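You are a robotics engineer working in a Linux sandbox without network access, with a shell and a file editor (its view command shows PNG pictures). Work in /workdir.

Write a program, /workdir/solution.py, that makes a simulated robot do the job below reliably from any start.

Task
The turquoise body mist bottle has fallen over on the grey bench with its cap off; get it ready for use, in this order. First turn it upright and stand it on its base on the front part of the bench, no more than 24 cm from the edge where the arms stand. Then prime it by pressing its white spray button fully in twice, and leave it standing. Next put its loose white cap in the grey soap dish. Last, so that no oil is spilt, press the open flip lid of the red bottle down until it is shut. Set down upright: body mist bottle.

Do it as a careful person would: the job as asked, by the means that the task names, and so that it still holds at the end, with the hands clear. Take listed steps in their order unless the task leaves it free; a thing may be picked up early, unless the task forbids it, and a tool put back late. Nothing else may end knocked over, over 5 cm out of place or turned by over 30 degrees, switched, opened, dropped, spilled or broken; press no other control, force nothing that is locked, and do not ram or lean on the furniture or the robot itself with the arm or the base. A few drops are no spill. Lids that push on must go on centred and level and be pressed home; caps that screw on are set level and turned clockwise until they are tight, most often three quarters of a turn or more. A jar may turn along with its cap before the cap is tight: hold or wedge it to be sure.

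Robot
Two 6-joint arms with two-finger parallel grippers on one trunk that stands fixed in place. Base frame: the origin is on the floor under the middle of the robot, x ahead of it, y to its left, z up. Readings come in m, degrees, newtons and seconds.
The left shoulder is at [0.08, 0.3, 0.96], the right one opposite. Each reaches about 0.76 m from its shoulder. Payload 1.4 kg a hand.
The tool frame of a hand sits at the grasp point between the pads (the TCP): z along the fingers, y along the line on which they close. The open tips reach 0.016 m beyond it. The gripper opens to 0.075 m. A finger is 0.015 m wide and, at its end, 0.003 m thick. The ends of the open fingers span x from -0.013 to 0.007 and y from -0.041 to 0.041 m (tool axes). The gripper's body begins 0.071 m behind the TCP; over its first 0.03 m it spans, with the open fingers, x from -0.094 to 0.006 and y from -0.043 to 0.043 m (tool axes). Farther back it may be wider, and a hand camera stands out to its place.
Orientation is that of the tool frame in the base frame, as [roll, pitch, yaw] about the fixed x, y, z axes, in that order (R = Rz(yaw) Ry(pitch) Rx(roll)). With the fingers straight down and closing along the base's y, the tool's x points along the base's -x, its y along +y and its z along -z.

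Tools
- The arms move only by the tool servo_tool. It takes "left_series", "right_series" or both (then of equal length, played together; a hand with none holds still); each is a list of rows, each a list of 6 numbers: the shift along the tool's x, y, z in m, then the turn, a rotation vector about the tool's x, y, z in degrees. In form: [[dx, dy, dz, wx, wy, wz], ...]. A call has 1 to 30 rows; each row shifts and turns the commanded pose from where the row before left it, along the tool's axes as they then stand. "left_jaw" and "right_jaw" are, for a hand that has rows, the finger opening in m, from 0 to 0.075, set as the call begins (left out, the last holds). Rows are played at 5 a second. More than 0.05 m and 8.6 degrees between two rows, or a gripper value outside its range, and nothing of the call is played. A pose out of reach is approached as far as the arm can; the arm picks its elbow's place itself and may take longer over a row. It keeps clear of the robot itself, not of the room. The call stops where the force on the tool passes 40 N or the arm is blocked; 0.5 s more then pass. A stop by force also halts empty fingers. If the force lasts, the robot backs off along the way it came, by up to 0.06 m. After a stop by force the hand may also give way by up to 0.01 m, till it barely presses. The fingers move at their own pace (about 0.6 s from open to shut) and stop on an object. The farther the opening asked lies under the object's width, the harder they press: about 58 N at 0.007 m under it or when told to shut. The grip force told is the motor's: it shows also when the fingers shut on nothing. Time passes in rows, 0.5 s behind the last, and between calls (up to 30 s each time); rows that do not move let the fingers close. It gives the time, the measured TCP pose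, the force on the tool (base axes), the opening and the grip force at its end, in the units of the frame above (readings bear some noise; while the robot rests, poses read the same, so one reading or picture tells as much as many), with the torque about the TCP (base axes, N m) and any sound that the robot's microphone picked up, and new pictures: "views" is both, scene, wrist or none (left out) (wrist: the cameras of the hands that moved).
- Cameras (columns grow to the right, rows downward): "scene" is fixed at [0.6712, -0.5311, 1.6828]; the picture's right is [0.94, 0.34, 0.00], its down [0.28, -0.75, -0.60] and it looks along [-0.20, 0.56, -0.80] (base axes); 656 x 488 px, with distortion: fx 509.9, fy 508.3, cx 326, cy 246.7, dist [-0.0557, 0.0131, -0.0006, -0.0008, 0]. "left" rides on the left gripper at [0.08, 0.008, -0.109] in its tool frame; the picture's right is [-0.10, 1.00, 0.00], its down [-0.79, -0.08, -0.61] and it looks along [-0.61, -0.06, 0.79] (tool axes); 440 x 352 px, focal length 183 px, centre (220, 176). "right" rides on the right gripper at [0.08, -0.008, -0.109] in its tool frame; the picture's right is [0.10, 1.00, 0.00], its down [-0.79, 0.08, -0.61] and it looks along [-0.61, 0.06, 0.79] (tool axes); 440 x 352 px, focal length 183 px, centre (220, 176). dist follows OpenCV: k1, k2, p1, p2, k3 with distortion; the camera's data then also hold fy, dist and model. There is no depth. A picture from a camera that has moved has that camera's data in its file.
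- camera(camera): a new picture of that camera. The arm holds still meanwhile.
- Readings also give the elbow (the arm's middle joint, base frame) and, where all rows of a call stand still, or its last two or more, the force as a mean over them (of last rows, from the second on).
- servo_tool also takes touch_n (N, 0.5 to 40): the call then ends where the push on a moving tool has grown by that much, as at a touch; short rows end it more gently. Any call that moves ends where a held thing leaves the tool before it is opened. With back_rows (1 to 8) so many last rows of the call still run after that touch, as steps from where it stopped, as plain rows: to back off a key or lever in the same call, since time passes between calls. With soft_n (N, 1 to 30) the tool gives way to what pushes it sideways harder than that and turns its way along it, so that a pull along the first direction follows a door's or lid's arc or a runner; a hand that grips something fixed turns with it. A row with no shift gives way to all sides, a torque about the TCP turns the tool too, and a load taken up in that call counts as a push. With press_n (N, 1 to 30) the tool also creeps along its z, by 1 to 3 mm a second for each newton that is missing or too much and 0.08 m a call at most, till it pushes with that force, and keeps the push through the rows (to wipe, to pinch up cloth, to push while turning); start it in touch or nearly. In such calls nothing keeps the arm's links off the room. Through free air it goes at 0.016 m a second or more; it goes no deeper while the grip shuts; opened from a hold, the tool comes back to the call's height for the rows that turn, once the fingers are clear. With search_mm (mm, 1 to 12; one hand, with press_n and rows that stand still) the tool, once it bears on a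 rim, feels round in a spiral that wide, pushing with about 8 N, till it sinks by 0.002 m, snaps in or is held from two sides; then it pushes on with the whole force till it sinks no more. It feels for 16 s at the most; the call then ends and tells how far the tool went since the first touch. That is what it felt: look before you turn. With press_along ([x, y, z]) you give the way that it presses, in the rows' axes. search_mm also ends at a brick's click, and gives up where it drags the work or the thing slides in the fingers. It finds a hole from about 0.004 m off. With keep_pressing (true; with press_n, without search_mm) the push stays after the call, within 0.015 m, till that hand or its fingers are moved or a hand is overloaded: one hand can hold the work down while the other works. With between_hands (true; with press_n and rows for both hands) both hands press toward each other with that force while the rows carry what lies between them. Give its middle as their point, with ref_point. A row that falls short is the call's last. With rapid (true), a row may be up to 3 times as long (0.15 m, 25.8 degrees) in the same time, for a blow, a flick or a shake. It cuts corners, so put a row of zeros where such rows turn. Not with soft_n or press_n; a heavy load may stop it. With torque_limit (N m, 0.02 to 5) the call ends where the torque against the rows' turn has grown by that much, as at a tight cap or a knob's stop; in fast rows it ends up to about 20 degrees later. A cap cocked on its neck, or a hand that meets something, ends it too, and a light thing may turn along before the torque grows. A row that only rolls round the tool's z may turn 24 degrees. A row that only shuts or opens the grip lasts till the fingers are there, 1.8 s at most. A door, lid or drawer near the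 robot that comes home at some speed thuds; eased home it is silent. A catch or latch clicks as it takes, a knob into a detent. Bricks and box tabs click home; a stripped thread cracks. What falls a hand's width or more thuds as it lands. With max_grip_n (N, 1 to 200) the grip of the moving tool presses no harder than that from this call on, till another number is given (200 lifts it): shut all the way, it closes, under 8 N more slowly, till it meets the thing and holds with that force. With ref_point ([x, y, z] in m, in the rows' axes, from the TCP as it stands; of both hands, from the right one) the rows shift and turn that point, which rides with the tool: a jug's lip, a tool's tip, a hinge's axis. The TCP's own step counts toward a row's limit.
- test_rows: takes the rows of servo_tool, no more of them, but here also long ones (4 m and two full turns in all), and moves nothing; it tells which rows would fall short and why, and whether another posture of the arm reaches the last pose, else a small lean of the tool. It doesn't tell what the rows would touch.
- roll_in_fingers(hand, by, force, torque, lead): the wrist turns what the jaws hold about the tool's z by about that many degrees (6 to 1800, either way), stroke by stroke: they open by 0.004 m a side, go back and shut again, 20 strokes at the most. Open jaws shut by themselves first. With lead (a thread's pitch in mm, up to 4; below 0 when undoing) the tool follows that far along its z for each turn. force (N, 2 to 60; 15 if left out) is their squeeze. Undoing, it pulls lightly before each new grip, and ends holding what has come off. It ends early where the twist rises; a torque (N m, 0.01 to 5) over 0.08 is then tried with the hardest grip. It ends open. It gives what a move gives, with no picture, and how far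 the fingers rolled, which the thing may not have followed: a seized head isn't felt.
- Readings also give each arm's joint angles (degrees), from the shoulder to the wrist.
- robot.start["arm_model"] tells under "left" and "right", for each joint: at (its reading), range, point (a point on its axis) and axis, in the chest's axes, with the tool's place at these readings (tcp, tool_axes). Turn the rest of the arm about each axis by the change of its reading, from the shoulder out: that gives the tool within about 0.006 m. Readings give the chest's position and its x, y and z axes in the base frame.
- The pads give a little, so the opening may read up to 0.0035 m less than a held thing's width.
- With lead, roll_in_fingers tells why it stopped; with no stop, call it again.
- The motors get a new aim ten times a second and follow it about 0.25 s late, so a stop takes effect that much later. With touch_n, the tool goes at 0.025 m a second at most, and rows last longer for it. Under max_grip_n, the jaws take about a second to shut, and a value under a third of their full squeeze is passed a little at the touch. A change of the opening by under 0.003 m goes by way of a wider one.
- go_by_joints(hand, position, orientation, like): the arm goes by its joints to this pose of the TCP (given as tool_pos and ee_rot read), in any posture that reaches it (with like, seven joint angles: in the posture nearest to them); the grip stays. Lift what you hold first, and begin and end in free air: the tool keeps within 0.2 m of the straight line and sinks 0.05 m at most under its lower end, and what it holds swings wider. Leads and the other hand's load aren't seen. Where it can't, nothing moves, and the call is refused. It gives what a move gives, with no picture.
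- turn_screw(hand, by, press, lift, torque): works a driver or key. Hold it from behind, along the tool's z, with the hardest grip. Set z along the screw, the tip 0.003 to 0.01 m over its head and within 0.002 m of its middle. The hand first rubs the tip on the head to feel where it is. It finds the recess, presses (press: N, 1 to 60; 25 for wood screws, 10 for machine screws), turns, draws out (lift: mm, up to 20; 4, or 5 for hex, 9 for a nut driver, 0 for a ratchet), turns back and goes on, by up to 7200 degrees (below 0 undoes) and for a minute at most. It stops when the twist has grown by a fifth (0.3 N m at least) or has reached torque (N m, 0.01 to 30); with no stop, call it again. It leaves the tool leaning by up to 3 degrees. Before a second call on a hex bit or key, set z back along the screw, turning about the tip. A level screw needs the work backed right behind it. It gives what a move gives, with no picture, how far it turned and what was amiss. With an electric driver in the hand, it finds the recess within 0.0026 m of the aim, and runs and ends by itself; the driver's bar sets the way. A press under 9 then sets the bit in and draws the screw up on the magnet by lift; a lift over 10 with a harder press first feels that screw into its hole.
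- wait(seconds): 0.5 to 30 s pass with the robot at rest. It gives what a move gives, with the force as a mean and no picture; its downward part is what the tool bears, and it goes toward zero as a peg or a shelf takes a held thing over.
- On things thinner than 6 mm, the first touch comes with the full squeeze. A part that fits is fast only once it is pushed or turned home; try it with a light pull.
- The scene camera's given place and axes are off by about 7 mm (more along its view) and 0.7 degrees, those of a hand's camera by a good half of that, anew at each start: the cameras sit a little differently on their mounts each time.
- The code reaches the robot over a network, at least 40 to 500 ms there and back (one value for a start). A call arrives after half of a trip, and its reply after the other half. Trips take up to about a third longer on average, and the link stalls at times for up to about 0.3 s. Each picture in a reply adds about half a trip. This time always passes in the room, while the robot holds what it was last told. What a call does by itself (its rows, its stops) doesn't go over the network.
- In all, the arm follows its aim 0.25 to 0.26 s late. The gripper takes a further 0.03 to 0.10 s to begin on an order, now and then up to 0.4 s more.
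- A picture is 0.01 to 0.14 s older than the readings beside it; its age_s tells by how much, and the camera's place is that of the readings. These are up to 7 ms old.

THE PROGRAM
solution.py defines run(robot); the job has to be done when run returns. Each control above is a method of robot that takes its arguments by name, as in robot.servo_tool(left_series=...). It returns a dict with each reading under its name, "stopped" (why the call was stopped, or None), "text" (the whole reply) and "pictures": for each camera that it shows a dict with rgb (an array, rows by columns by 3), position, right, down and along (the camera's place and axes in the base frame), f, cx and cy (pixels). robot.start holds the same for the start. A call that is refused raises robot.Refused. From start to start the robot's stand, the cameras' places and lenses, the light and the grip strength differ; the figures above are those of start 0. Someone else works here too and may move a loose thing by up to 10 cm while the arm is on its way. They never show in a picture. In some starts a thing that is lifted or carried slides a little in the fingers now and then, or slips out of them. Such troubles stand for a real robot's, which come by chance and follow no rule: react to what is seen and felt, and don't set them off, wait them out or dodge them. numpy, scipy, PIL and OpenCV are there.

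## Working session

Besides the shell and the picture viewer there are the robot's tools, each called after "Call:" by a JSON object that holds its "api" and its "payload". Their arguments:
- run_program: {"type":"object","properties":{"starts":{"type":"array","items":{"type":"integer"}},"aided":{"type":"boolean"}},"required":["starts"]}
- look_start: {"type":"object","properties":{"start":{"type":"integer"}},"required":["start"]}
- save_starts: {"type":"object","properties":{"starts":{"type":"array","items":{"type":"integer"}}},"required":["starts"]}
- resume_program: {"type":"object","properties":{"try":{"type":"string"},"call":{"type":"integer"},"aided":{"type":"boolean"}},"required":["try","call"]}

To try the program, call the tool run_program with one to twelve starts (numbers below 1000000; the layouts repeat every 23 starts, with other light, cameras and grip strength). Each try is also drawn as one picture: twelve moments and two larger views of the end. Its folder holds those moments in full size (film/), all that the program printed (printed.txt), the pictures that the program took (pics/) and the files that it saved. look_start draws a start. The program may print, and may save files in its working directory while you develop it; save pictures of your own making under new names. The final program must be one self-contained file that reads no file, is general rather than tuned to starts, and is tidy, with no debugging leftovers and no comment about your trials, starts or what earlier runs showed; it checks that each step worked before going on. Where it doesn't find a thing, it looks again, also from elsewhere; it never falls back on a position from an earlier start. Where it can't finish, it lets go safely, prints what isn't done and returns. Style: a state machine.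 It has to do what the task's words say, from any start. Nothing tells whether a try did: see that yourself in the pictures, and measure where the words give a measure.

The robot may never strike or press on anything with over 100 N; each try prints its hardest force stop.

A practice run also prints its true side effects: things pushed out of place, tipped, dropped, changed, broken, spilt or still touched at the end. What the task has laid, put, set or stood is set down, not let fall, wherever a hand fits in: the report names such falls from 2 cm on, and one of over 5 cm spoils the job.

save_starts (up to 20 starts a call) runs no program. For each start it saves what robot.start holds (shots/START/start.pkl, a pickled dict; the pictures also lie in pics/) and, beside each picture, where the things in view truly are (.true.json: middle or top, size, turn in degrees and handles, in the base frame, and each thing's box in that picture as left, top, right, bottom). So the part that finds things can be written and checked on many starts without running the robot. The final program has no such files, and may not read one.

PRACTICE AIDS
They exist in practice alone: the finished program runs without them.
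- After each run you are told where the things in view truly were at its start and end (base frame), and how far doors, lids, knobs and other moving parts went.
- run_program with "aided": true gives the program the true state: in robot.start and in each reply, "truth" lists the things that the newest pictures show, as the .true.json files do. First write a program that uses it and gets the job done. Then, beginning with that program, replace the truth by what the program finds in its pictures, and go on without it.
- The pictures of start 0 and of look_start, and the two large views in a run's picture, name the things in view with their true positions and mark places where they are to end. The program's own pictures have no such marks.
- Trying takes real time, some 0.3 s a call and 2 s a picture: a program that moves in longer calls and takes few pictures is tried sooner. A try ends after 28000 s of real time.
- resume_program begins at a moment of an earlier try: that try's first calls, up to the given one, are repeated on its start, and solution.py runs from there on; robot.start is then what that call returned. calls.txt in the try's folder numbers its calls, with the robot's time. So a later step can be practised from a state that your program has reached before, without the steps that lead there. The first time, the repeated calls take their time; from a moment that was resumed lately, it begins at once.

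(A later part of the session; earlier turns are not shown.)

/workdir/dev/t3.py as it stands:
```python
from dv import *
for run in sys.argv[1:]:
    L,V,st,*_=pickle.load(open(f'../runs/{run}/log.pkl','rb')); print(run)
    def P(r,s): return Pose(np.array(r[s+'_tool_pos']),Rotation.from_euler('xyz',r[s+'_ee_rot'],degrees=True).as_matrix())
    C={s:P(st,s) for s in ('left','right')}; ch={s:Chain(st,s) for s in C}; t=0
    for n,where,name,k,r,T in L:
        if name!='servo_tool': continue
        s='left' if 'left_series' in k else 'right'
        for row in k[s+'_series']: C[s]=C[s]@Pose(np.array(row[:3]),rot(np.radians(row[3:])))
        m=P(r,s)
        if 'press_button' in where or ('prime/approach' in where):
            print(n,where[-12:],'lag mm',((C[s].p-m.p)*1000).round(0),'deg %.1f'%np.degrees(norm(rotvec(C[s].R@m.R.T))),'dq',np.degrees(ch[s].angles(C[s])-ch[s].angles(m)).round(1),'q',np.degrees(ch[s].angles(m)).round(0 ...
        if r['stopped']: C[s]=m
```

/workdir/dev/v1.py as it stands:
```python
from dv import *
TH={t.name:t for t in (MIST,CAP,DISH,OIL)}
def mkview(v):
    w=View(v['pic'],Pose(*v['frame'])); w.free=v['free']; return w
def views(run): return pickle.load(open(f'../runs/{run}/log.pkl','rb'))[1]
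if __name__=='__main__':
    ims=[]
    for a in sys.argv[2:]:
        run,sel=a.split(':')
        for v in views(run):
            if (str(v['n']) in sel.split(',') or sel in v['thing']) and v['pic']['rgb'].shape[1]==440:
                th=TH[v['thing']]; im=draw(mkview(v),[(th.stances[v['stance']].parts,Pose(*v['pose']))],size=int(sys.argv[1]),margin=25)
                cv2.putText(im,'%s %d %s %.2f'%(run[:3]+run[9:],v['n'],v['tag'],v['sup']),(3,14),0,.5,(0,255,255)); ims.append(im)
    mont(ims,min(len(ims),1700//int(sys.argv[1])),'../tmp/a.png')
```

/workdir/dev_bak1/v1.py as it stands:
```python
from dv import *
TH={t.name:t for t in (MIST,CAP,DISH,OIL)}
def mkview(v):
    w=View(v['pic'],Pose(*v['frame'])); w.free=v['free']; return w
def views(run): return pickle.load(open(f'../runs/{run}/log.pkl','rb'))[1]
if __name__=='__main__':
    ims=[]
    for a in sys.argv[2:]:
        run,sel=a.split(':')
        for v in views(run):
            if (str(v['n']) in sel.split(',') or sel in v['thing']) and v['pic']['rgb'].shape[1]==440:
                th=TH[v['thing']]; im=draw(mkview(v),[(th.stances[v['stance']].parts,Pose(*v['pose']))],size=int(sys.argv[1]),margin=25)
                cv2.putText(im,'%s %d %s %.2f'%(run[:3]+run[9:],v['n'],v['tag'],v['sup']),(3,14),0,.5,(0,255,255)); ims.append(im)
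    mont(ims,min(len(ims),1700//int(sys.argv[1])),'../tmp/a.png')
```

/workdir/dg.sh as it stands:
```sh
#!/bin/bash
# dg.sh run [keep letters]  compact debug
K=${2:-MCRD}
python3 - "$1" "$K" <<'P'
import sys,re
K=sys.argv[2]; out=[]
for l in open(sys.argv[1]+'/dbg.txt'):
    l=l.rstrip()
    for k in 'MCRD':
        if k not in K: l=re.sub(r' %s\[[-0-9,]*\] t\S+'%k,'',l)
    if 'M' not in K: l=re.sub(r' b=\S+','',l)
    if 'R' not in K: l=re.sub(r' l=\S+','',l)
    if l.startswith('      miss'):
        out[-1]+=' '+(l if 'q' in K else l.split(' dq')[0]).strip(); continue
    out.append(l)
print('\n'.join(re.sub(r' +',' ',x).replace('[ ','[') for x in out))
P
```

Call:
{"api": "run_program", "payload": {"starts": [2,3,4,5,6,7], "aided": true}}

```text
start 2: the program ran to its end; ended at 251 s after 109 calls; force stops 0; side effects: none; picture: runs/018_start2/film.png
truly, at the start (base frame, m): body mist bottle middle [0.549, 0.23, 0.872], turned -90.0 degrees; bench front top [0.598, 0.0, 0.85], turned -180.0 degrees; body mist spray button middle [0.456, 0.23, 0.872], slid to -0.0 (shut 0.0, open 0.005); spray cap middle [0.57, -0.11, 0.874], turned -180.0 degrees; soap dish middle [0.67, -0.2, 0.862], turned -180.0 degrees; hair oil flip lid middle [0.67, 0.003, 1.031], turned to 60.0 degrees (shut 0.0, open 150.0); soap sliver middle [0.67, -0.2, 0.863], turned -174.0 degrees; hair oil bottle middle [0.67, -0.01, 0.932], turned 0.0 degrees; top bench drawer middle [0.727, 0.502, 0.729], slid to -0.0 (shut 0.0, open 0.475)
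truly, at the end (base frame, m): body mist bottle middle [0.558, 0.33, 0.931], turned 151.0 degrees; bench front top [0.598, 0.0, 0.85], turned -180.0 degrees; body mist spray button middle [0.558, 0.33, 1.024], slid to -0.0 (shut 0.0, open 0.005); spray cap middle [0.676, -0.202, 0.89], turned 179.0 degrees; soap dish middle [0.67, -0.2, 0.862], turned 180.0 degrees; hair oil flip lid middle [0.67, -0.01, 1.02], turned to -0.0 degrees (shut 0.0, open 150.0); soap sliver middle [0.675, -0.199, 0.863], turned -174.0 degrees
truly, parts that move: body mist spray button slides from 0 (shut) to 5 (open) mm: -0 at the start, -0 to 5 on the way, -0 at the end; hair oil flip lid turns from 0 (shut) to 150 (open) degrees: 60 at the start, -0 to 60 on the way, -0 at the end; top bench drawer slides from 0 (shut) to 475 (open) mm: -0 at the start, -0 to -0 on the way, -0 at the end; second bench drawer slides from 0 (shut) to 475 (open) mm: 0 at the start, 0 to 0 on the way, 0 at the end; conditioner pump slides from 0 (shut) to 14 (open) mm: -0 at the start, -0 to -0 on the way, -0 at the end
prime: the body mist bottle is not where it was seen
The job is done.

start 3: the program ran to its end; ended at 671 s after 398 calls; force stops 0; side effects: body mist on the floor; body mist button was pressed out of turn; picture: runs/018_start3/film.png
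truly, at the start (base frame, m): body mist bottle middle [0.549, 0.18, 0.872], turned -90.0 degrees; bench front top [0.598, -0.05, 0.85], turned -180.0 degrees; body mist spray button middle [0.456, 0.18, 0.872], slid to -0.0 (shut 0.0, open 0.005); spray cap middle [0.57, -0.16, 0.874], turned -180.0 degrees; soap dish middle [0.67, -0.25, 0.862], turned -180.0 degrees; hair oil flip lid middle [0.67, -0.047, 1.031], turned to 60.0 degrees (shut 0.0, open 150.0); soap sliver middle [0.67, -0.25, 0.863], turned -174.0 degrees; hair oil bottle middle [0.67, -0.06, 0.932], turned 0.0 degrees; top bench drawer middle [0.727, 0.452, 0.729], slid to -0.0 (shut 0.0, open 0.475); rolled towel middle [0.619, -0.385, 0.513], turned -87.0 degrees
truly, at the end (base frame, m): body mist bottle middle [0.369, 0.257, 0.022], turned 86.0 degrees; bench front top [0.598, -0.05, 0.85], turned -180.0 degrees; spray cap middle [0.57, -0.16, 0.874], turned -180.0 degrees; soap dish middle [0.67, -0.25, 0.862], turned -180.0 degrees; hair oil flip lid middle [0.67, -0.047, 1.031], turned to 60.0 degrees (shut 0.0, open 150.0); soap sliver middle [0.67, -0.25, 0.863], turned -174.0 degrees; hair oil bottle middle [0.67, -0.06, 0.932], turned 0.0 degrees
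truly, parts that move: body mist spray button slides from 0 (shut) to 5 (open) mm: -0 at the start, -0 to 3.2 on the way, -0 at the end; hair oil flip lid turns from 0 (shut) to 150 (open) degrees: 60 at the start, 60 to 60 on the way, 60 at the end; top bench drawer slides from 0 (shut) to 475 (open) mm: -0 at the start, -0 to -0 on the way, -0 at the end; second bench drawer slides from 0 (shut) to 475 (open) mm: 0 at the start, 0 to 0 on the way, 0 at the end
prime: the spray button did not go fully in
review: the body mist bottle is not seen
review: the body mist bottle is not seen
review: the body mist bottle is not seen
review: the body mist bottle is not seen
review: the body mist bottle is not seen
review: the body mist bottle is not seen
review: the body mist bottle is not seen
review: the body mist bottle is not seen
review: the body mist bottle is not seen
review: the body mist bottle is not seen
review: the body mist bottle is not seen
review: the body mist bottle is not seen
review: the body mist bottle is not seen
review: the body mist bottle is not seen
Not done: priming it; putting its cap in the soap dish; shutting the red bottle's lid.

start 4: the program ran to its end; ended at 219 s after 93 calls; force stops 0; side effects: none; picture: runs/018_start4/film.png
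truly, at the start (base frame, m): body mist bottle middle [0.599, 0.23, 0.872], turned -90.0 degrees; bench front top [0.648, 0.0, 0.85], turned -180.0 degrees; body mist spray button middle [0.506, 0.23, 0.872], slid to -0.0 (shut 0.0, open 0.005); spray cap middle [0.62, -0.11, 0.874], turned -180.0 degrees; soap dish middle [0.72, -0.2, 0.862], turned -180.0 degrees; hair oil flip lid middle [0.72, 0.003, 1.031], turned to 60.0 degrees (shut 0.0, open 150.0); soap sliver middle [0.72, -0.2, 0.863], turned -174.0 degrees; hair oil bottle middle [0.72, -0.01, 0.932], turned 0.0 degrees
truly, at the end (base frame, m): body mist bottle middle [0.606, 0.23, 0.931], turned 141.0 degrees; bench front top [0.648, 0.0, 0.85], turned -180.0 degrees; body mist spray button middle [0.606, 0.23, 1.024], slid to -0.0 (shut 0.0, open 0.005); spray cap middle [0.62, -0.11, 0.874], turned -180.0 degrees; soap dish middle [0.72, -0.2, 0.862], turned -180.0 degrees; hair oil flip lid middle [0.72, 0.003, 1.031], turned to 60.0 degrees (shut 0.0, open 150.0); soap sliver middle [0.72, -0.2, 0.863], turned -174.0 degrees
truly, parts that move: body mist spray button slides from 0 (shut) to 5 (open) mm: -0 at the start, -0 to -0 on the way, -0 at the end; hair oil flip lid turns from 0 (shut) to 150 (open) degrees: 60 at the start, 60 to 60 on the way, 60 at the end; top bench drawer slides from 0 (shut) to 475 (open) mm: -0 at the start, -0 to -0 on the way, -0 at the end; second bench drawer slides from 0 (shut) to 475 (open) mm: 0 at the start, 0 to 0 on the way, 0 at the end
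prime: the left arm cannot reach that far
prime: the left arm cannot reach that far
prime: the left arm cannot reach that far
prime: the left arm cannot reach that far
prime: the left arm cannot reach that far
prime: the left arm cannot reach that far
prime: the left arm cannot reach that far
Not done: priming it; putting its cap in the soap dish; shutting the red bottle's lid.

start 5: the program ran to its end; ended at 311 s after 135 calls; force stops 0; side effects: none; picture: runs/018_start5/film.png
truly, at the start (base frame, m): body mist bottle middle [0.549, 0.23, 0.872], turned -90.0 degrees; bench front top [0.598, 0.0, 0.85], turned -180.0 degrees; body mist spray button middle [0.456, 0.23, 0.872], slid to -0.0 (shut 0.0, open 0.005); spray cap middle [0.57, -0.11, 0.874], turned -180.0 degrees; soap dish middle [0.67, -0.2, 0.862], turned -180.0 degrees; hair oil flip lid middle [0.67, 0.003, 1.031], turned to 60.0 degrees (shut 0.0, open 150.0); soap sliver middle [0.67, -0.2, 0.863], turned -174.0 degrees; hair oil bottle middle [0.67, -0.01, 0.932], turned 0.0 degrees; top bench drawer middle [0.727, 0.502, 0.729], slid to -0.0 (shut 0.0, open 0.475)
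truly, at the end (base frame, m): body mist bottle middle [0.559, 0.326, 0.931], turned 152.0 degrees; bench front top [0.598, 0.0, 0.85], turned -180.0 degrees; body mist spray button middle [0.559, 0.326, 1.024], slid to -0.0 (shut 0.0, open 0.005); spray cap middle [0.681, -0.199, 0.89], turned 170.0 degrees; soap dish middle [0.67, -0.2, 0.862], turned -180.0 degrees; hair oil flip lid middle [0.67, -0.01, 1.02], turned to -0.0 degrees (shut 0.0, open 150.0); soap sliver middle [0.674, -0.199, 0.863], turned -174.0 degrees
truly, parts that move: body mist spray button slides from 0 (shut) to 5 (open) mm: -0 at the start, -0 to 4.9 on the way, -0 at the end; hair oil flip lid turns from 0 (shut) to 150 (open) degrees: 60 at the start, -0 to 60 on the way, -0 at the end; top bench drawer slides from 0 (shut) to 475 (open) mm: -0 at the start, -0 to -0 on the way, -0 at the end; second bench drawer slides from 0 (shut) to 475 (open) mm: 0 at the start, 0 to 0 on the way, 0 at the end; conditioner pump slides from 0 (shut) to 14 (open) mm: -0 at the start, -0 to -0 on the way, -0 at the end; left bench cupboard door turns from 0 (shut) to 108 (open) degrees: 0 at the start, 0 to 0 on the way, 0 at the end
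prime: the body mist bottle is not where it was seen
prime: the body mist bottle is not where it was seen
prime: the body mist bottle is not where it was seen
prime: the body mist bottle is not where it was seen
prime: the body mist bottle is not where it was seen
prime: the body mist bottle is not where it was seen
The job is done.

start 6: the program ran to its end; ended at 258 s after 110 calls; force stops 0; side effects: none; picture: runs/018_start6/film.png
truly, at the start (base frame, m): body mist bottle middle [0.549, 0.18, 0.872], turned -90.0 degrees; bench front top [0.598, -0.05, 0.85], turned -180.0 degrees; body mist spray button middle [0.456, 0.18, 0.872], slid to -0.0 (shut 0.0, open 0.005); spray cap middle [0.57, -0.16, 0.874], turned -180.0 degrees; soap dish middle [0.67, -0.25, 0.862], turned -180.0 degrees; hair oil flip lid middle [0.67, -0.047, 1.031], turned to 60.0 degrees (shut 0.0, open 150.0); soap sliver middle [0.67, -0.25, 0.863], turned -174.0 degrees; hair oil bottle middle [0.67, -0.06, 0.932], turned 0.0 degrees; top bench drawer middle [0.727, 0.452, 0.729], slid to -0.0 (shut 0.0, open 0.475); rolled towel middle [0.619, -0.385, 0.513], turned -87.0 degrees
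truly, at the end (base frame, m): body mist bottle middle [0.554, 0.269, 0.931], turned 11.0 degrees; bench front top [0.598, -0.05, 0.85], turned -180.0 degrees; body mist spray button middle [0.554, 0.269, 1.024], slid to -0.0 (shut 0.0, open 0.005); spray cap middle [0.673, -0.251, 0.89], turned 180.0 degrees; soap dish middle [0.67, -0.25, 0.862], turned 180.0 degrees; hair oil flip lid middle [0.67, -0.06, 1.02], turned to -0.0 degrees (shut 0.0, open 150.0); soap sliver middle [0.673, -0.25, 0.863], turned -174.0 degrees; hair oil bottle middle [0.67, -0.06, 0.932], turned 0.0 degrees
truly, parts that move: body mist spray button slides from 0 (shut) to 5 (open) mm: -0 at the start, -0 to 5 on the way, -0 at the end; hair oil flip lid turns from 0 (shut) to 150 (open) degrees: 60 at the start, -0 to 60.1 on the way, -0 at the end; top bench drawer slides from 0 (shut) to 475 (open) mm: -0 at the start, -0 to -0 on the way, -0 at the end; second bench drawer slides from 0 (shut) to 475 (open) mm: 0 at the start, 0 to 0 on the way, 0 at the end; conditioner pump slides from 0 (shut) to 14 (open) mm: -0 at the start, -0 to -0 on the way, -0 at the end; left bench cupboard door turns from 0 (shut) to 108 (open) degrees: 0 at the start, 0 to 0 on the way, 0 at the end
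The job is done.

start 7: the program ran to its end; ended at 468 s after 197 calls; force stops 0; side effects: none; picture: runs/018_start7/film.png
truly, at the start (base frame, m): body mist bottle middle [0.599, 0.23, 0.872], turned -90.0 degrees; bench front top [0.648, 0.0, 0.85], turned -180.0 degrees; body mist spray button middle [0.506, 0.23, 0.872], slid to -0.0 (shut 0.0, open 0.005); spray cap middle [0.62, -0.11, 0.874], turned -180.0 degrees; soap dish middle [0.72, -0.2, 0.862], turned -180.0 degrees; hair oil flip lid middle [0.72, 0.003, 1.031], turned to 60.0 degrees (shut 0.0, open 150.0); soap sliver middle [0.72, -0.2, 0.863], turned -174.0 degrees; hair oil bottle middle [0.72, -0.01, 0.932], turned 0.0 degrees
truly, at the end (base frame, m): body mist bottle middle [0.61, 0.246, 0.931], turned 10.0 degrees; bench front top [0.648, 0.0, 0.85], turned -180.0 degrees; body mist spray button middle [0.61, 0.246, 1.024], slid to -0.0 (shut 0.0, open 0.005); spray cap middle [0.626, -0.103, 0.874], turned 178.0 degrees; soap dish middle [0.72, -0.2, 0.862], turned -180.0 degrees; hair oil flip lid middle [0.72, 0.003, 1.031], turned to 60.0 degrees (shut 0.0, open 150.0); soap sliver middle [0.72, -0.2, 0.863], turned -174.0 degrees
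truly, parts that move: body mist spray button slides from 0 (shut) to 5 (open) mm: -0 at the start, -0 to 4.4 on the way, -0 at the end; hair oil flip lid turns from 0 (shut) to 150 (open) degrees: 60 at the start, 60 to 60 on the way, 60 at the end; top bench drawer slides from 0 (shut) to 475 (open) mm: -0 at the start, -0 to -0 on the way, -0 at the end; second bench drawer slides from 0 (shut) to 475 (open) mm: 0 at the start, 0 to 0 on the way, 0 at the end; conditioner pump slides from 0 (shut) to 14 (open) mm: -0 at the start, -0 to -0 on the way, -0 at the end; left bench cupboard door turns from 0 (shut) to 108 (open) degrees: 0 at the start, 0 to 0 on the way, 0 at the end
place_cap: there is no way to set the cap down as it is held
place_cap: there is no way to set the cap down as it is held
place_cap: there is no way to set the cap down as it is held
place_cap: there is no way to set the cap down as it is held
place_cap: there is no way to set the cap down as it is held
place_cap: there is no way to set the cap down as it is held
place_cap: there is no way to set the cap down as it is held
place_cap: there is no way to set the cap down as it is held
place_cap: there is no way to set the cap down as it is held
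pick_cap: no hand can take the cap to its place
place_cap: there is no way to set the cap down as it is held
place_cap: there is no way to set the cap down as it is held
place_cap: there is no way to set the cap down as it is held
place_cap: there is no way to set the cap down as it is held
place_cap: there is no way to set the cap down as it is held
Not done: putting its cap in the soap dish; shutting the red bottle's lid.
```

```bash
cd /workdir; ./sm.py 018
```

```text
018_start2 body  rel t3->t0 d[4, -1, -1]; spray rel t1->t5 d[0, -1, 0] | cap-dish [6, -2, 28] | btn -0.0 3.7c 5.0 | 0.5 2.6c 4.9 | mt 1 | lid 60 50 50 18 -0c -0 rt 1 | minsup 0.49
018_start3 body  rel t4->t0 d[-3, -4, -1] | cap-dish [-100, 90, 12] | btn 0.0 3.2c -0.0c | mt 90 | lid  rt 0 | minsup 0.50
018_start4 body  rel t8->t0 d[11, -2, -2] | cap-dish [-100, 90, 12] | btn  mt 0 | lid  rt 0 | minsup 0.68
018_start5 body  rel t2->t0 d[0, 3, -1]; spray rel t1->t3 d[2, 0, 0] | cap-dish [11, 1, 28] | btn 0.2 2.9c 4.6 | 1.2 3.7c 4.9 | mt 0 | lid 60 59 56 24 -0c -0 rt 3 | minsup 0.33
018_start6 body  rel t3->t0 d[4, 3, -1]; spray rel t3->t3 d[0, -1, 0] | cap-dish [3, -1, 28] | btn 0.1 3.0c 5.0 | 0.6 2.3c 4.7 | mt 0 | lid 60 58 53 24 -0c -0 rt 1 | minsup 0.52
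018_start7 body  rel t1->t0 d[-1, 0, 0]; body  rel t0->t0 d[0, 0, 0]; body  rel t0->t0 d[0, 0, 0]; body  rel t0->t0 d[0, 0, 0]; body  rel t0->t0 d[0, 0, 0]; body  rel t0->t0 d[0, 0, 0] | cap-dish [-94, 97, 12] | btn 0.9 2.8c 4.2 | 0.4 3.0c 4.4 | mt 0 | lid  rt 0 | minsup 0.51
```

```bash
cd /workdir; ./dg.sh runs/018_start3 Mq | cut -c1-230 | grep -v "search \(red\|soap\|cap\)" | awk '/prime/{f=1} /recover/{exit} f'; cd dev; python3 t3.py 018_start3 | cut -c1-200; python3 v1.py 400 018_start3:mist
```

```text
 33 t77 prime/approach/travel l n16 [513.9 275.3 1105.7] g0.0 | M[569,269,931] t0 b=-0.0 miss [-0.5 0.3 -2.4] dq [-0.1 0.43 -0.37 0.64 -0.22 -0.14] bias [0.04 -0.37 0.22 0.17 -0.18 -0.12]
 track body mist bottle st0 sup0.71 seen0.95 p[588. 269. 867.] tilt4.0 az-0 err[13.7 -0.5 16.4]
 35 t80 prime/close_in/glide l n7 [527. 270.1 1114.7] g0.0 | M[569,269,931] t0 b=-0.0 miss [-1.5 -0. -0.7] dq [0.01 0.01 -0.09 0.48 0.03 0.12] bias [0.04 -0.37 0.27 -0.09 -0.18 -0.12]
 36 t82 prime/close_in/glide l n8 [547.3 269.3 1097.9] g0.0 | M[569,269,931] t0 b=-0.0 miss [-1.2 0.4 0.6] dq [-0.01 -0.62 0.9 -0.53 0.1 0.11] bias [0.04 -0.03 -0.22 0.2 -0.18 -0.12]
 track body mist bottle st0 sup0.71 seen0.76 p[582. 271. 863.] tilt1.6 az-0 err[10.7 0.4 13. ]
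 38 t84 prime/close_in/glide l n8 [570.9 267.6 1078. ] g0.0 | M[569,269,931] t0 b=-0.0 miss [-0.7 -0. 1.6] dq [-0.06 -0.54 0.66 -0.41 -0.19 0.01] bias [0.04 0.27 -0.59 0.43 -0.18 -0.12]
 track body mist bottle st0 sup0.69 seen0.78 p[582. 271. 861.] tilt1.8 az-0 err[10.3 1.2 11.2]
 40 t87 prime/glide l n8 [572.9 268.1 1063.3] g0.0 | M[569,269,931] t0 b=-0.0 miss [1.5 -1. -2.4] dq [0. 1.19 -1.66 1.07 -0.34 -0.18] bias [0.04 -0.39 0.33 -0.16 -0.18 -0.12]
 41 t90 prime/settle l n12 [571.5 268.2 1065.5] g0.0 | M[569,269,931] t0 b=-0.0 miss [0.1 -0.9 -0.2] dq [0. 0.19 -0.31 0.23 -0.35 -0.18] bias [0.04 -0.49 0.5 -0.28 0.01 -0.02]
 42 t92 prime/glide l n8 [573.9 268.8 1059.7] g0.0 | M[569,269,931] t0 b=-0.0 miss [2.5 -0.3 1. ] dq [0.01 -0.09 0.24 -0.85 -0.01 -0.02] bias [0.04 -0.49 0.5 -0.28 0.01 -0.02]
 43 t93 prime/press_button/push l n4 [568.6 268.6 1057.7] g0.0 | M[566,269,932] t2 b=0.0
 44 t95 prime/press_button/push l n4 [567. 268.8 1052.5] g0.0 click | M[566,269,932] t2 b=0.0032
 45 t97 prime/press_button/push l n9 [528.1 271.5 983.2] g0.0 click, thud | M[369,257,22] t90 b=-0.0
 46 t99 prime/press_button l n4 [570. 268.7 1055.1] g0.0 | M[369,257,22] t90 b=-0.0
!! prime: the spray button did not go fully in
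018_start3
33 roach/travel lag mm [ 0. -1. -0.] deg 0.2 dq [ 0.3 -0.   0.  -0.1  0.3  0.3] q [ 3. 19. 60. 61. 90. -0.] F [-0.8, 0.6, 0.3] -0.0 
43 _button/push lag mm [-16.   1. -29.] deg 6.7 dq [0.1 1.4 1.9 3.3 0.2 0. ] q [ 4. 32. 52. 58. 90.  0.] F [0.5, 0.4, 5.5] 0.0 
44 _button/push lag mm [-31.   1. -50.] deg 12.4 dq [0.1 3.  2.7 6.8 0.2 0.1] q [ 4. 32. 52. 58. 90.  0.] F [2.6, 0.6, 10.3] 0.0032 
45 _button/push lag mm [ 0. -1.  8.] deg 1.0 dq [ 0.1 -0.8 -0.3  0.1  0.1  0.1] q [ 4. 36. 56. 67. 90.  0.] F [5.5, 0.4, 1.1] -0.0 
46 press_button lag mm [ 0. -1.  9.] deg 1.6 dq [ 0.1 -1.3  0.8 -1.1  0.2  0. ] q [ 4. 32. 51. 58. 90.  0.] F [8.2, 0.2, 4.0] -0.0 
```

View /workdir/runs/018_start3/film.png

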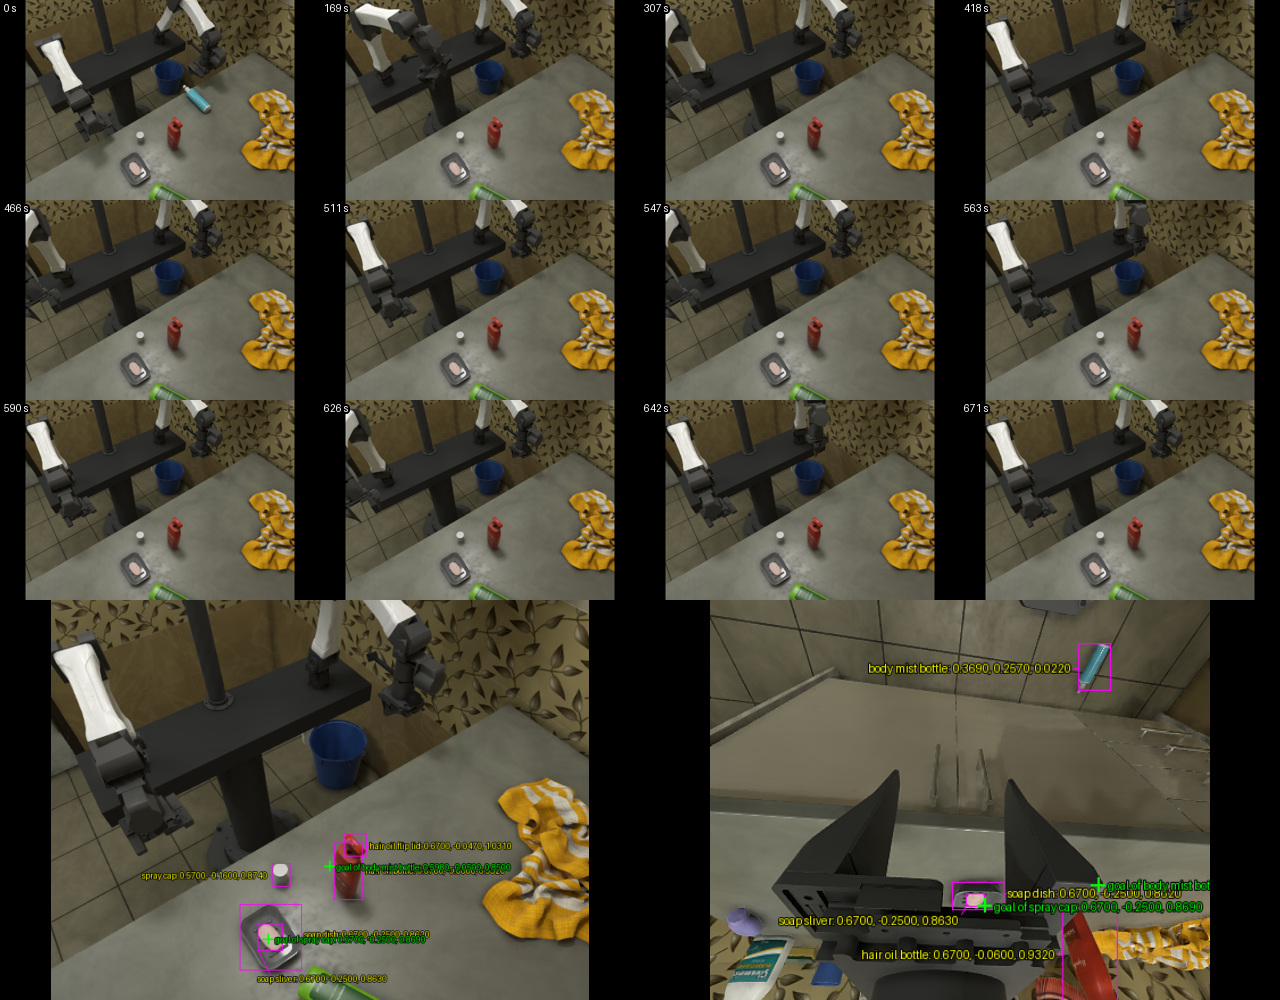

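```bash
cd /workdir; ./dg.sh runs/018_start4 M | cut -c1-170 | grep -v "search \(red\|soap\|cap\)" | sed 's/stand_mist\/set_mist_down/st/' | sed -n 4,42p; ./dg.sh runs/018_start5 M | grep -B3 "!! prime" | cut -c1-150 | head -16;  cd dev; python3 v1.py 340 018_start3:37,39 018_start5:$(../dg.sh ../runs/018_start5 M | grep -B4 -m1 "!! prime" | grep -o "^ *[0-9]* t" | tail -1 | tr -d ' t' | xargs -I{} expr {} + 1)
```

```text
 6 t14 pick_mist/take/approach/travel l n15 [560.8 238.9 945.9] g75.0 | M[599,230,872] t90 b=-0.0 miss [-1.6 1.7 0.7]
 track body mist bottle st1 sup0.85 seen0.97 p[679. 229. 851.] tilt86.3 az178 err[-1.2 1.9 -15.3]
 8 t19 pick_mist/take/close_in/glide l n6 [557.6 232.5 923.3] g75.0 | M[599,230,872] t90 b=-0.0 miss [0.2 -1. -0.4]
 9 t21 pick_mist/take/close_in/glide l n10 [579.4 231.8 889.4] g75.0 | M[599,230,872] t90 b=-0.0 miss [-1.2 -0.8 -1.1]
 track body mist bottle st1 sup0.68 seen1.00 p[683. 231. 854.] tilt86.2 az178 err[3.6 4.3 -12.6]
 11 t24 pick_mist/take/close_in/glide l n5 [584.6 233.2 893.1] g75.0 | M[599,230,872] t90 b=-0.0 miss [-0.8 -1.7 -0.1]
 12 t26 pick_mist/take/close_in/glide l n10 [607.9 233.5 860.8] g75.0 | M[599,230,872] t90 b=-0.0 miss [-0.7 -0.6 0.8]
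 13 t29 pick_mist/take/grip l n6 [610.6 233.3 861.5] g44.0 | M[599,229,872] t90 b=-0.0
 14 t31 pick_mist/take/glide l n8 [603.7 232.6 870.8] g44.0 | M[592,230,880] t87 b=-0.0 miss [-6.9 -0.7 -15.7]
 15 t34 pick_mist/take/settle l n12 [609.8 232.8 886.5] g44.0 | M[598,230,896] t90 b=-0.0 miss [-0.8 -0.5 0. ]
 16 t42 st/carry l n30 [608.1 236.5 953.4] g44.0 | M[593,234,962] t10 b=-0.0
 17 t43 st/carry l n2 [608. 236.4 953.3] g44.0 | M[593,234,962] t10 b=-0.0 miss [2.3 -2. 2.9]
 held body mist bottle st1 sup0.61 seen0.85 p[611. 238. 872.] tilt3.0 az-152 err[14.6 2.4 -9.1]
 slid [-2.4 -0.7 6.2] swung 4.0
 19 t46 st/lower_onto/glide l n6 [606.9 238.1 943.2] g44.0 | M[592,233,952] t7 b=-0.0 miss [-0.1 -1.8 0.2]
 20 t47 st/lower_onto/lower/glide l n5 [607.4 236.2 938.8] g44.0 | M[593,232,947] t7 b=-0.0 miss [0.5 -1.9 0.6]
 21 t49 st/lower_onto/lower/glide l n5 [608.4 236.6 935.4] g44.0 | M[594,232,944] t7 b=-0.0 miss [1.5 -1.5 2.2]
 22 t51 st/lower_onto/lower/glide l n5 [607.9 237.4 931.1] g44.0 | M[593,232,940] t7 b=-0.0 miss [1. -0.7 2.9]
 23 t53 st/lower_onto/lower/glide l n5 [607.6 237.3 924.2] g44.0 | M[593,232,933] t7 b=-0.0 miss [0.7 -0.8 1. ]
 24 t54 st/lower_onto/lower/glide l n5 [608.4 237.7 924.1] g44.0 | M[594,232,933] t8 b=-0.0 miss [1.5 -0.4 5.9]
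 25 t56 st/lower_onto/lower/glide l n5 [608.9 237.8 924. ] g44.0 | M[595,232,933] t8 b=-0.0 miss [2. -0.3 10.8]
 held body mist bottle st1 sup0.65 seen0.84 p[610. 238. 843.] tilt1.0 az167 err[13.7 5.9 -9.5]
 slid [0.1 0.4 0.3] swung 0.2
 27 t59 st/let_go/grip l n6 [610.2 237.4 922.8] g74.9 | M[606,230,931] t0 b=-0.0
 28 t62 st/let_go/draw_back l n14 [588.2 198.5 971.7] g74.9 | M[606,230,931] t0 b=-0.0 miss [2.6 1.3 1.8]
 29 t69 review/park/travel l n30 [349.2 333.2 935. ] g74.9 | M[606,230,931] t0 b=-0.0
 30 t71 review/park/travel l n5 [343.8 331.1 933.9] g74.9 | M[606,230,931] t0 b=-0.0 miss [3.8 1.1 3.9]
 search body mist bottle st0 sup0.75 seen1.00 p[614. 240. 846.] tilt0.8 az-0 err[7.9 8.7 -3.6]
 32 t77 prime/approach/travel l n17 [560.4 245.7 1098.7] g0.0 | M[606,230,931] t0 b=-0.0 miss [0.4 2.9 2.2]
 track body mist bottle st0 sup0.75 seen0.68 p[597. 235. 829.] tilt4.2 az0 err[-3.5 3.2 -21.5]
 34 t80 prime/close_in/glide l n7 [566.5 237.8 1081. ] g0.0 | M[606,230,931] t0 b=-0.0 miss [-1.1 2.6 2.1]
 35 t82 prime/close_in/glide l n8 [585.4 232.6 1059.5] g0.0 | M[606,230,931] t0 b=-0.0 miss [-1.8 -0.2 -1. ]
 track body mist bottle st0 sup0.77 seen0.81 p[595. 236. 836.] tilt5.9 az0 err[-3.4 3.6 -14.8]
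 37 t84 prime/close_in/glide l n5 [591.1 233.5 1067.2] g0.0 | M[606,230,931] t0 b=-0.0 miss [-0.2 1. 0.2]
!! prime: the left arm cannot reach that far
 38 t87 recover/draw_back l n10 [575. 233.9 1098.4] g0.0 | M[606,230,931] t0 b=-0.0 miss [3.8 -2. -9.8]
 39 t92 review/park/travel l n23 [340.6 328.8 933.9] g0.0 | M[606,230,931] t0 b=-0.0 miss [0.6 -1.2 3.9]
 search body mist bottle st0 sup0.74 seen1.00 p[615. 239. 847.] tilt0.8 az-0 err[8. 8.4 -3.4]
 41 t98 prime/approach/travel l n17 [559.3 243.4 1099.1] g0.0 | M[606,230,931] t0 b=-0.0 miss [-0.7 0.7 2.5]
 track body mist bottle st0 sup0.36 seen0.92 p[611. 323. 858.] tilt1.0 az0 err[50.7 -2.1 7.7]
 search body mist bottle st0 sup0.27 seen0.92 p[624. 325. 843.] tilt1.0 az-0 err[64.1 -1.6 -6.9]
 search body mist bottle st0 sup0.68 seen1.00 p[572. 331. 850.] tilt0.4 az-0 err[12.2 4.8 0.3]
!! prime: the body mist bottle is not where it was seen
--
 track body mist bottle st0 sup0.37 seen0.92 p[606. 322. 859.] tilt1.7 az0 err[45.4 -2.4 9.3]
 search body mist bottle st1 sup0.27 seen0.99 p[586. 309. 870.] tilt90.2 az-3 err[107.4 -21.3 -61.6]
 search body mist bottle st0 sup0.69 seen1.00 p[572. 331. 850.] tilt0.4 az-0 err[12.4 4.8 0.5]
!! prime: the body mist bottle is not where it was seen
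--
 track body mist bottle st0 sup0.42 seen0.79 p[563. 318. 868.] tilt1.4 az0 err[6.2 -8.1 17.6]
 search body mist bottle st1 sup0.31 seen0.70 p[529. 327. 870.] tilt89.4 az-12 err[48.8 -16.3 -60.2]
 search body mist bottle st0 sup0.68 seen1.00 p[572. 331. 850.] tilt0.4 az-0 err[12.2 4.8 0.2]
!! prime: the body mist bottle is not where it was seen
--
 track body mist bottle st0 sup0.44 seen0.77 p[562. 319. 869.] tilt0.6 az0 err[3.8 -7.8 19. ]Exception ignored on flushing sys.stdout:
BrokenPipeError: [Errno 32] Broken pipe
```

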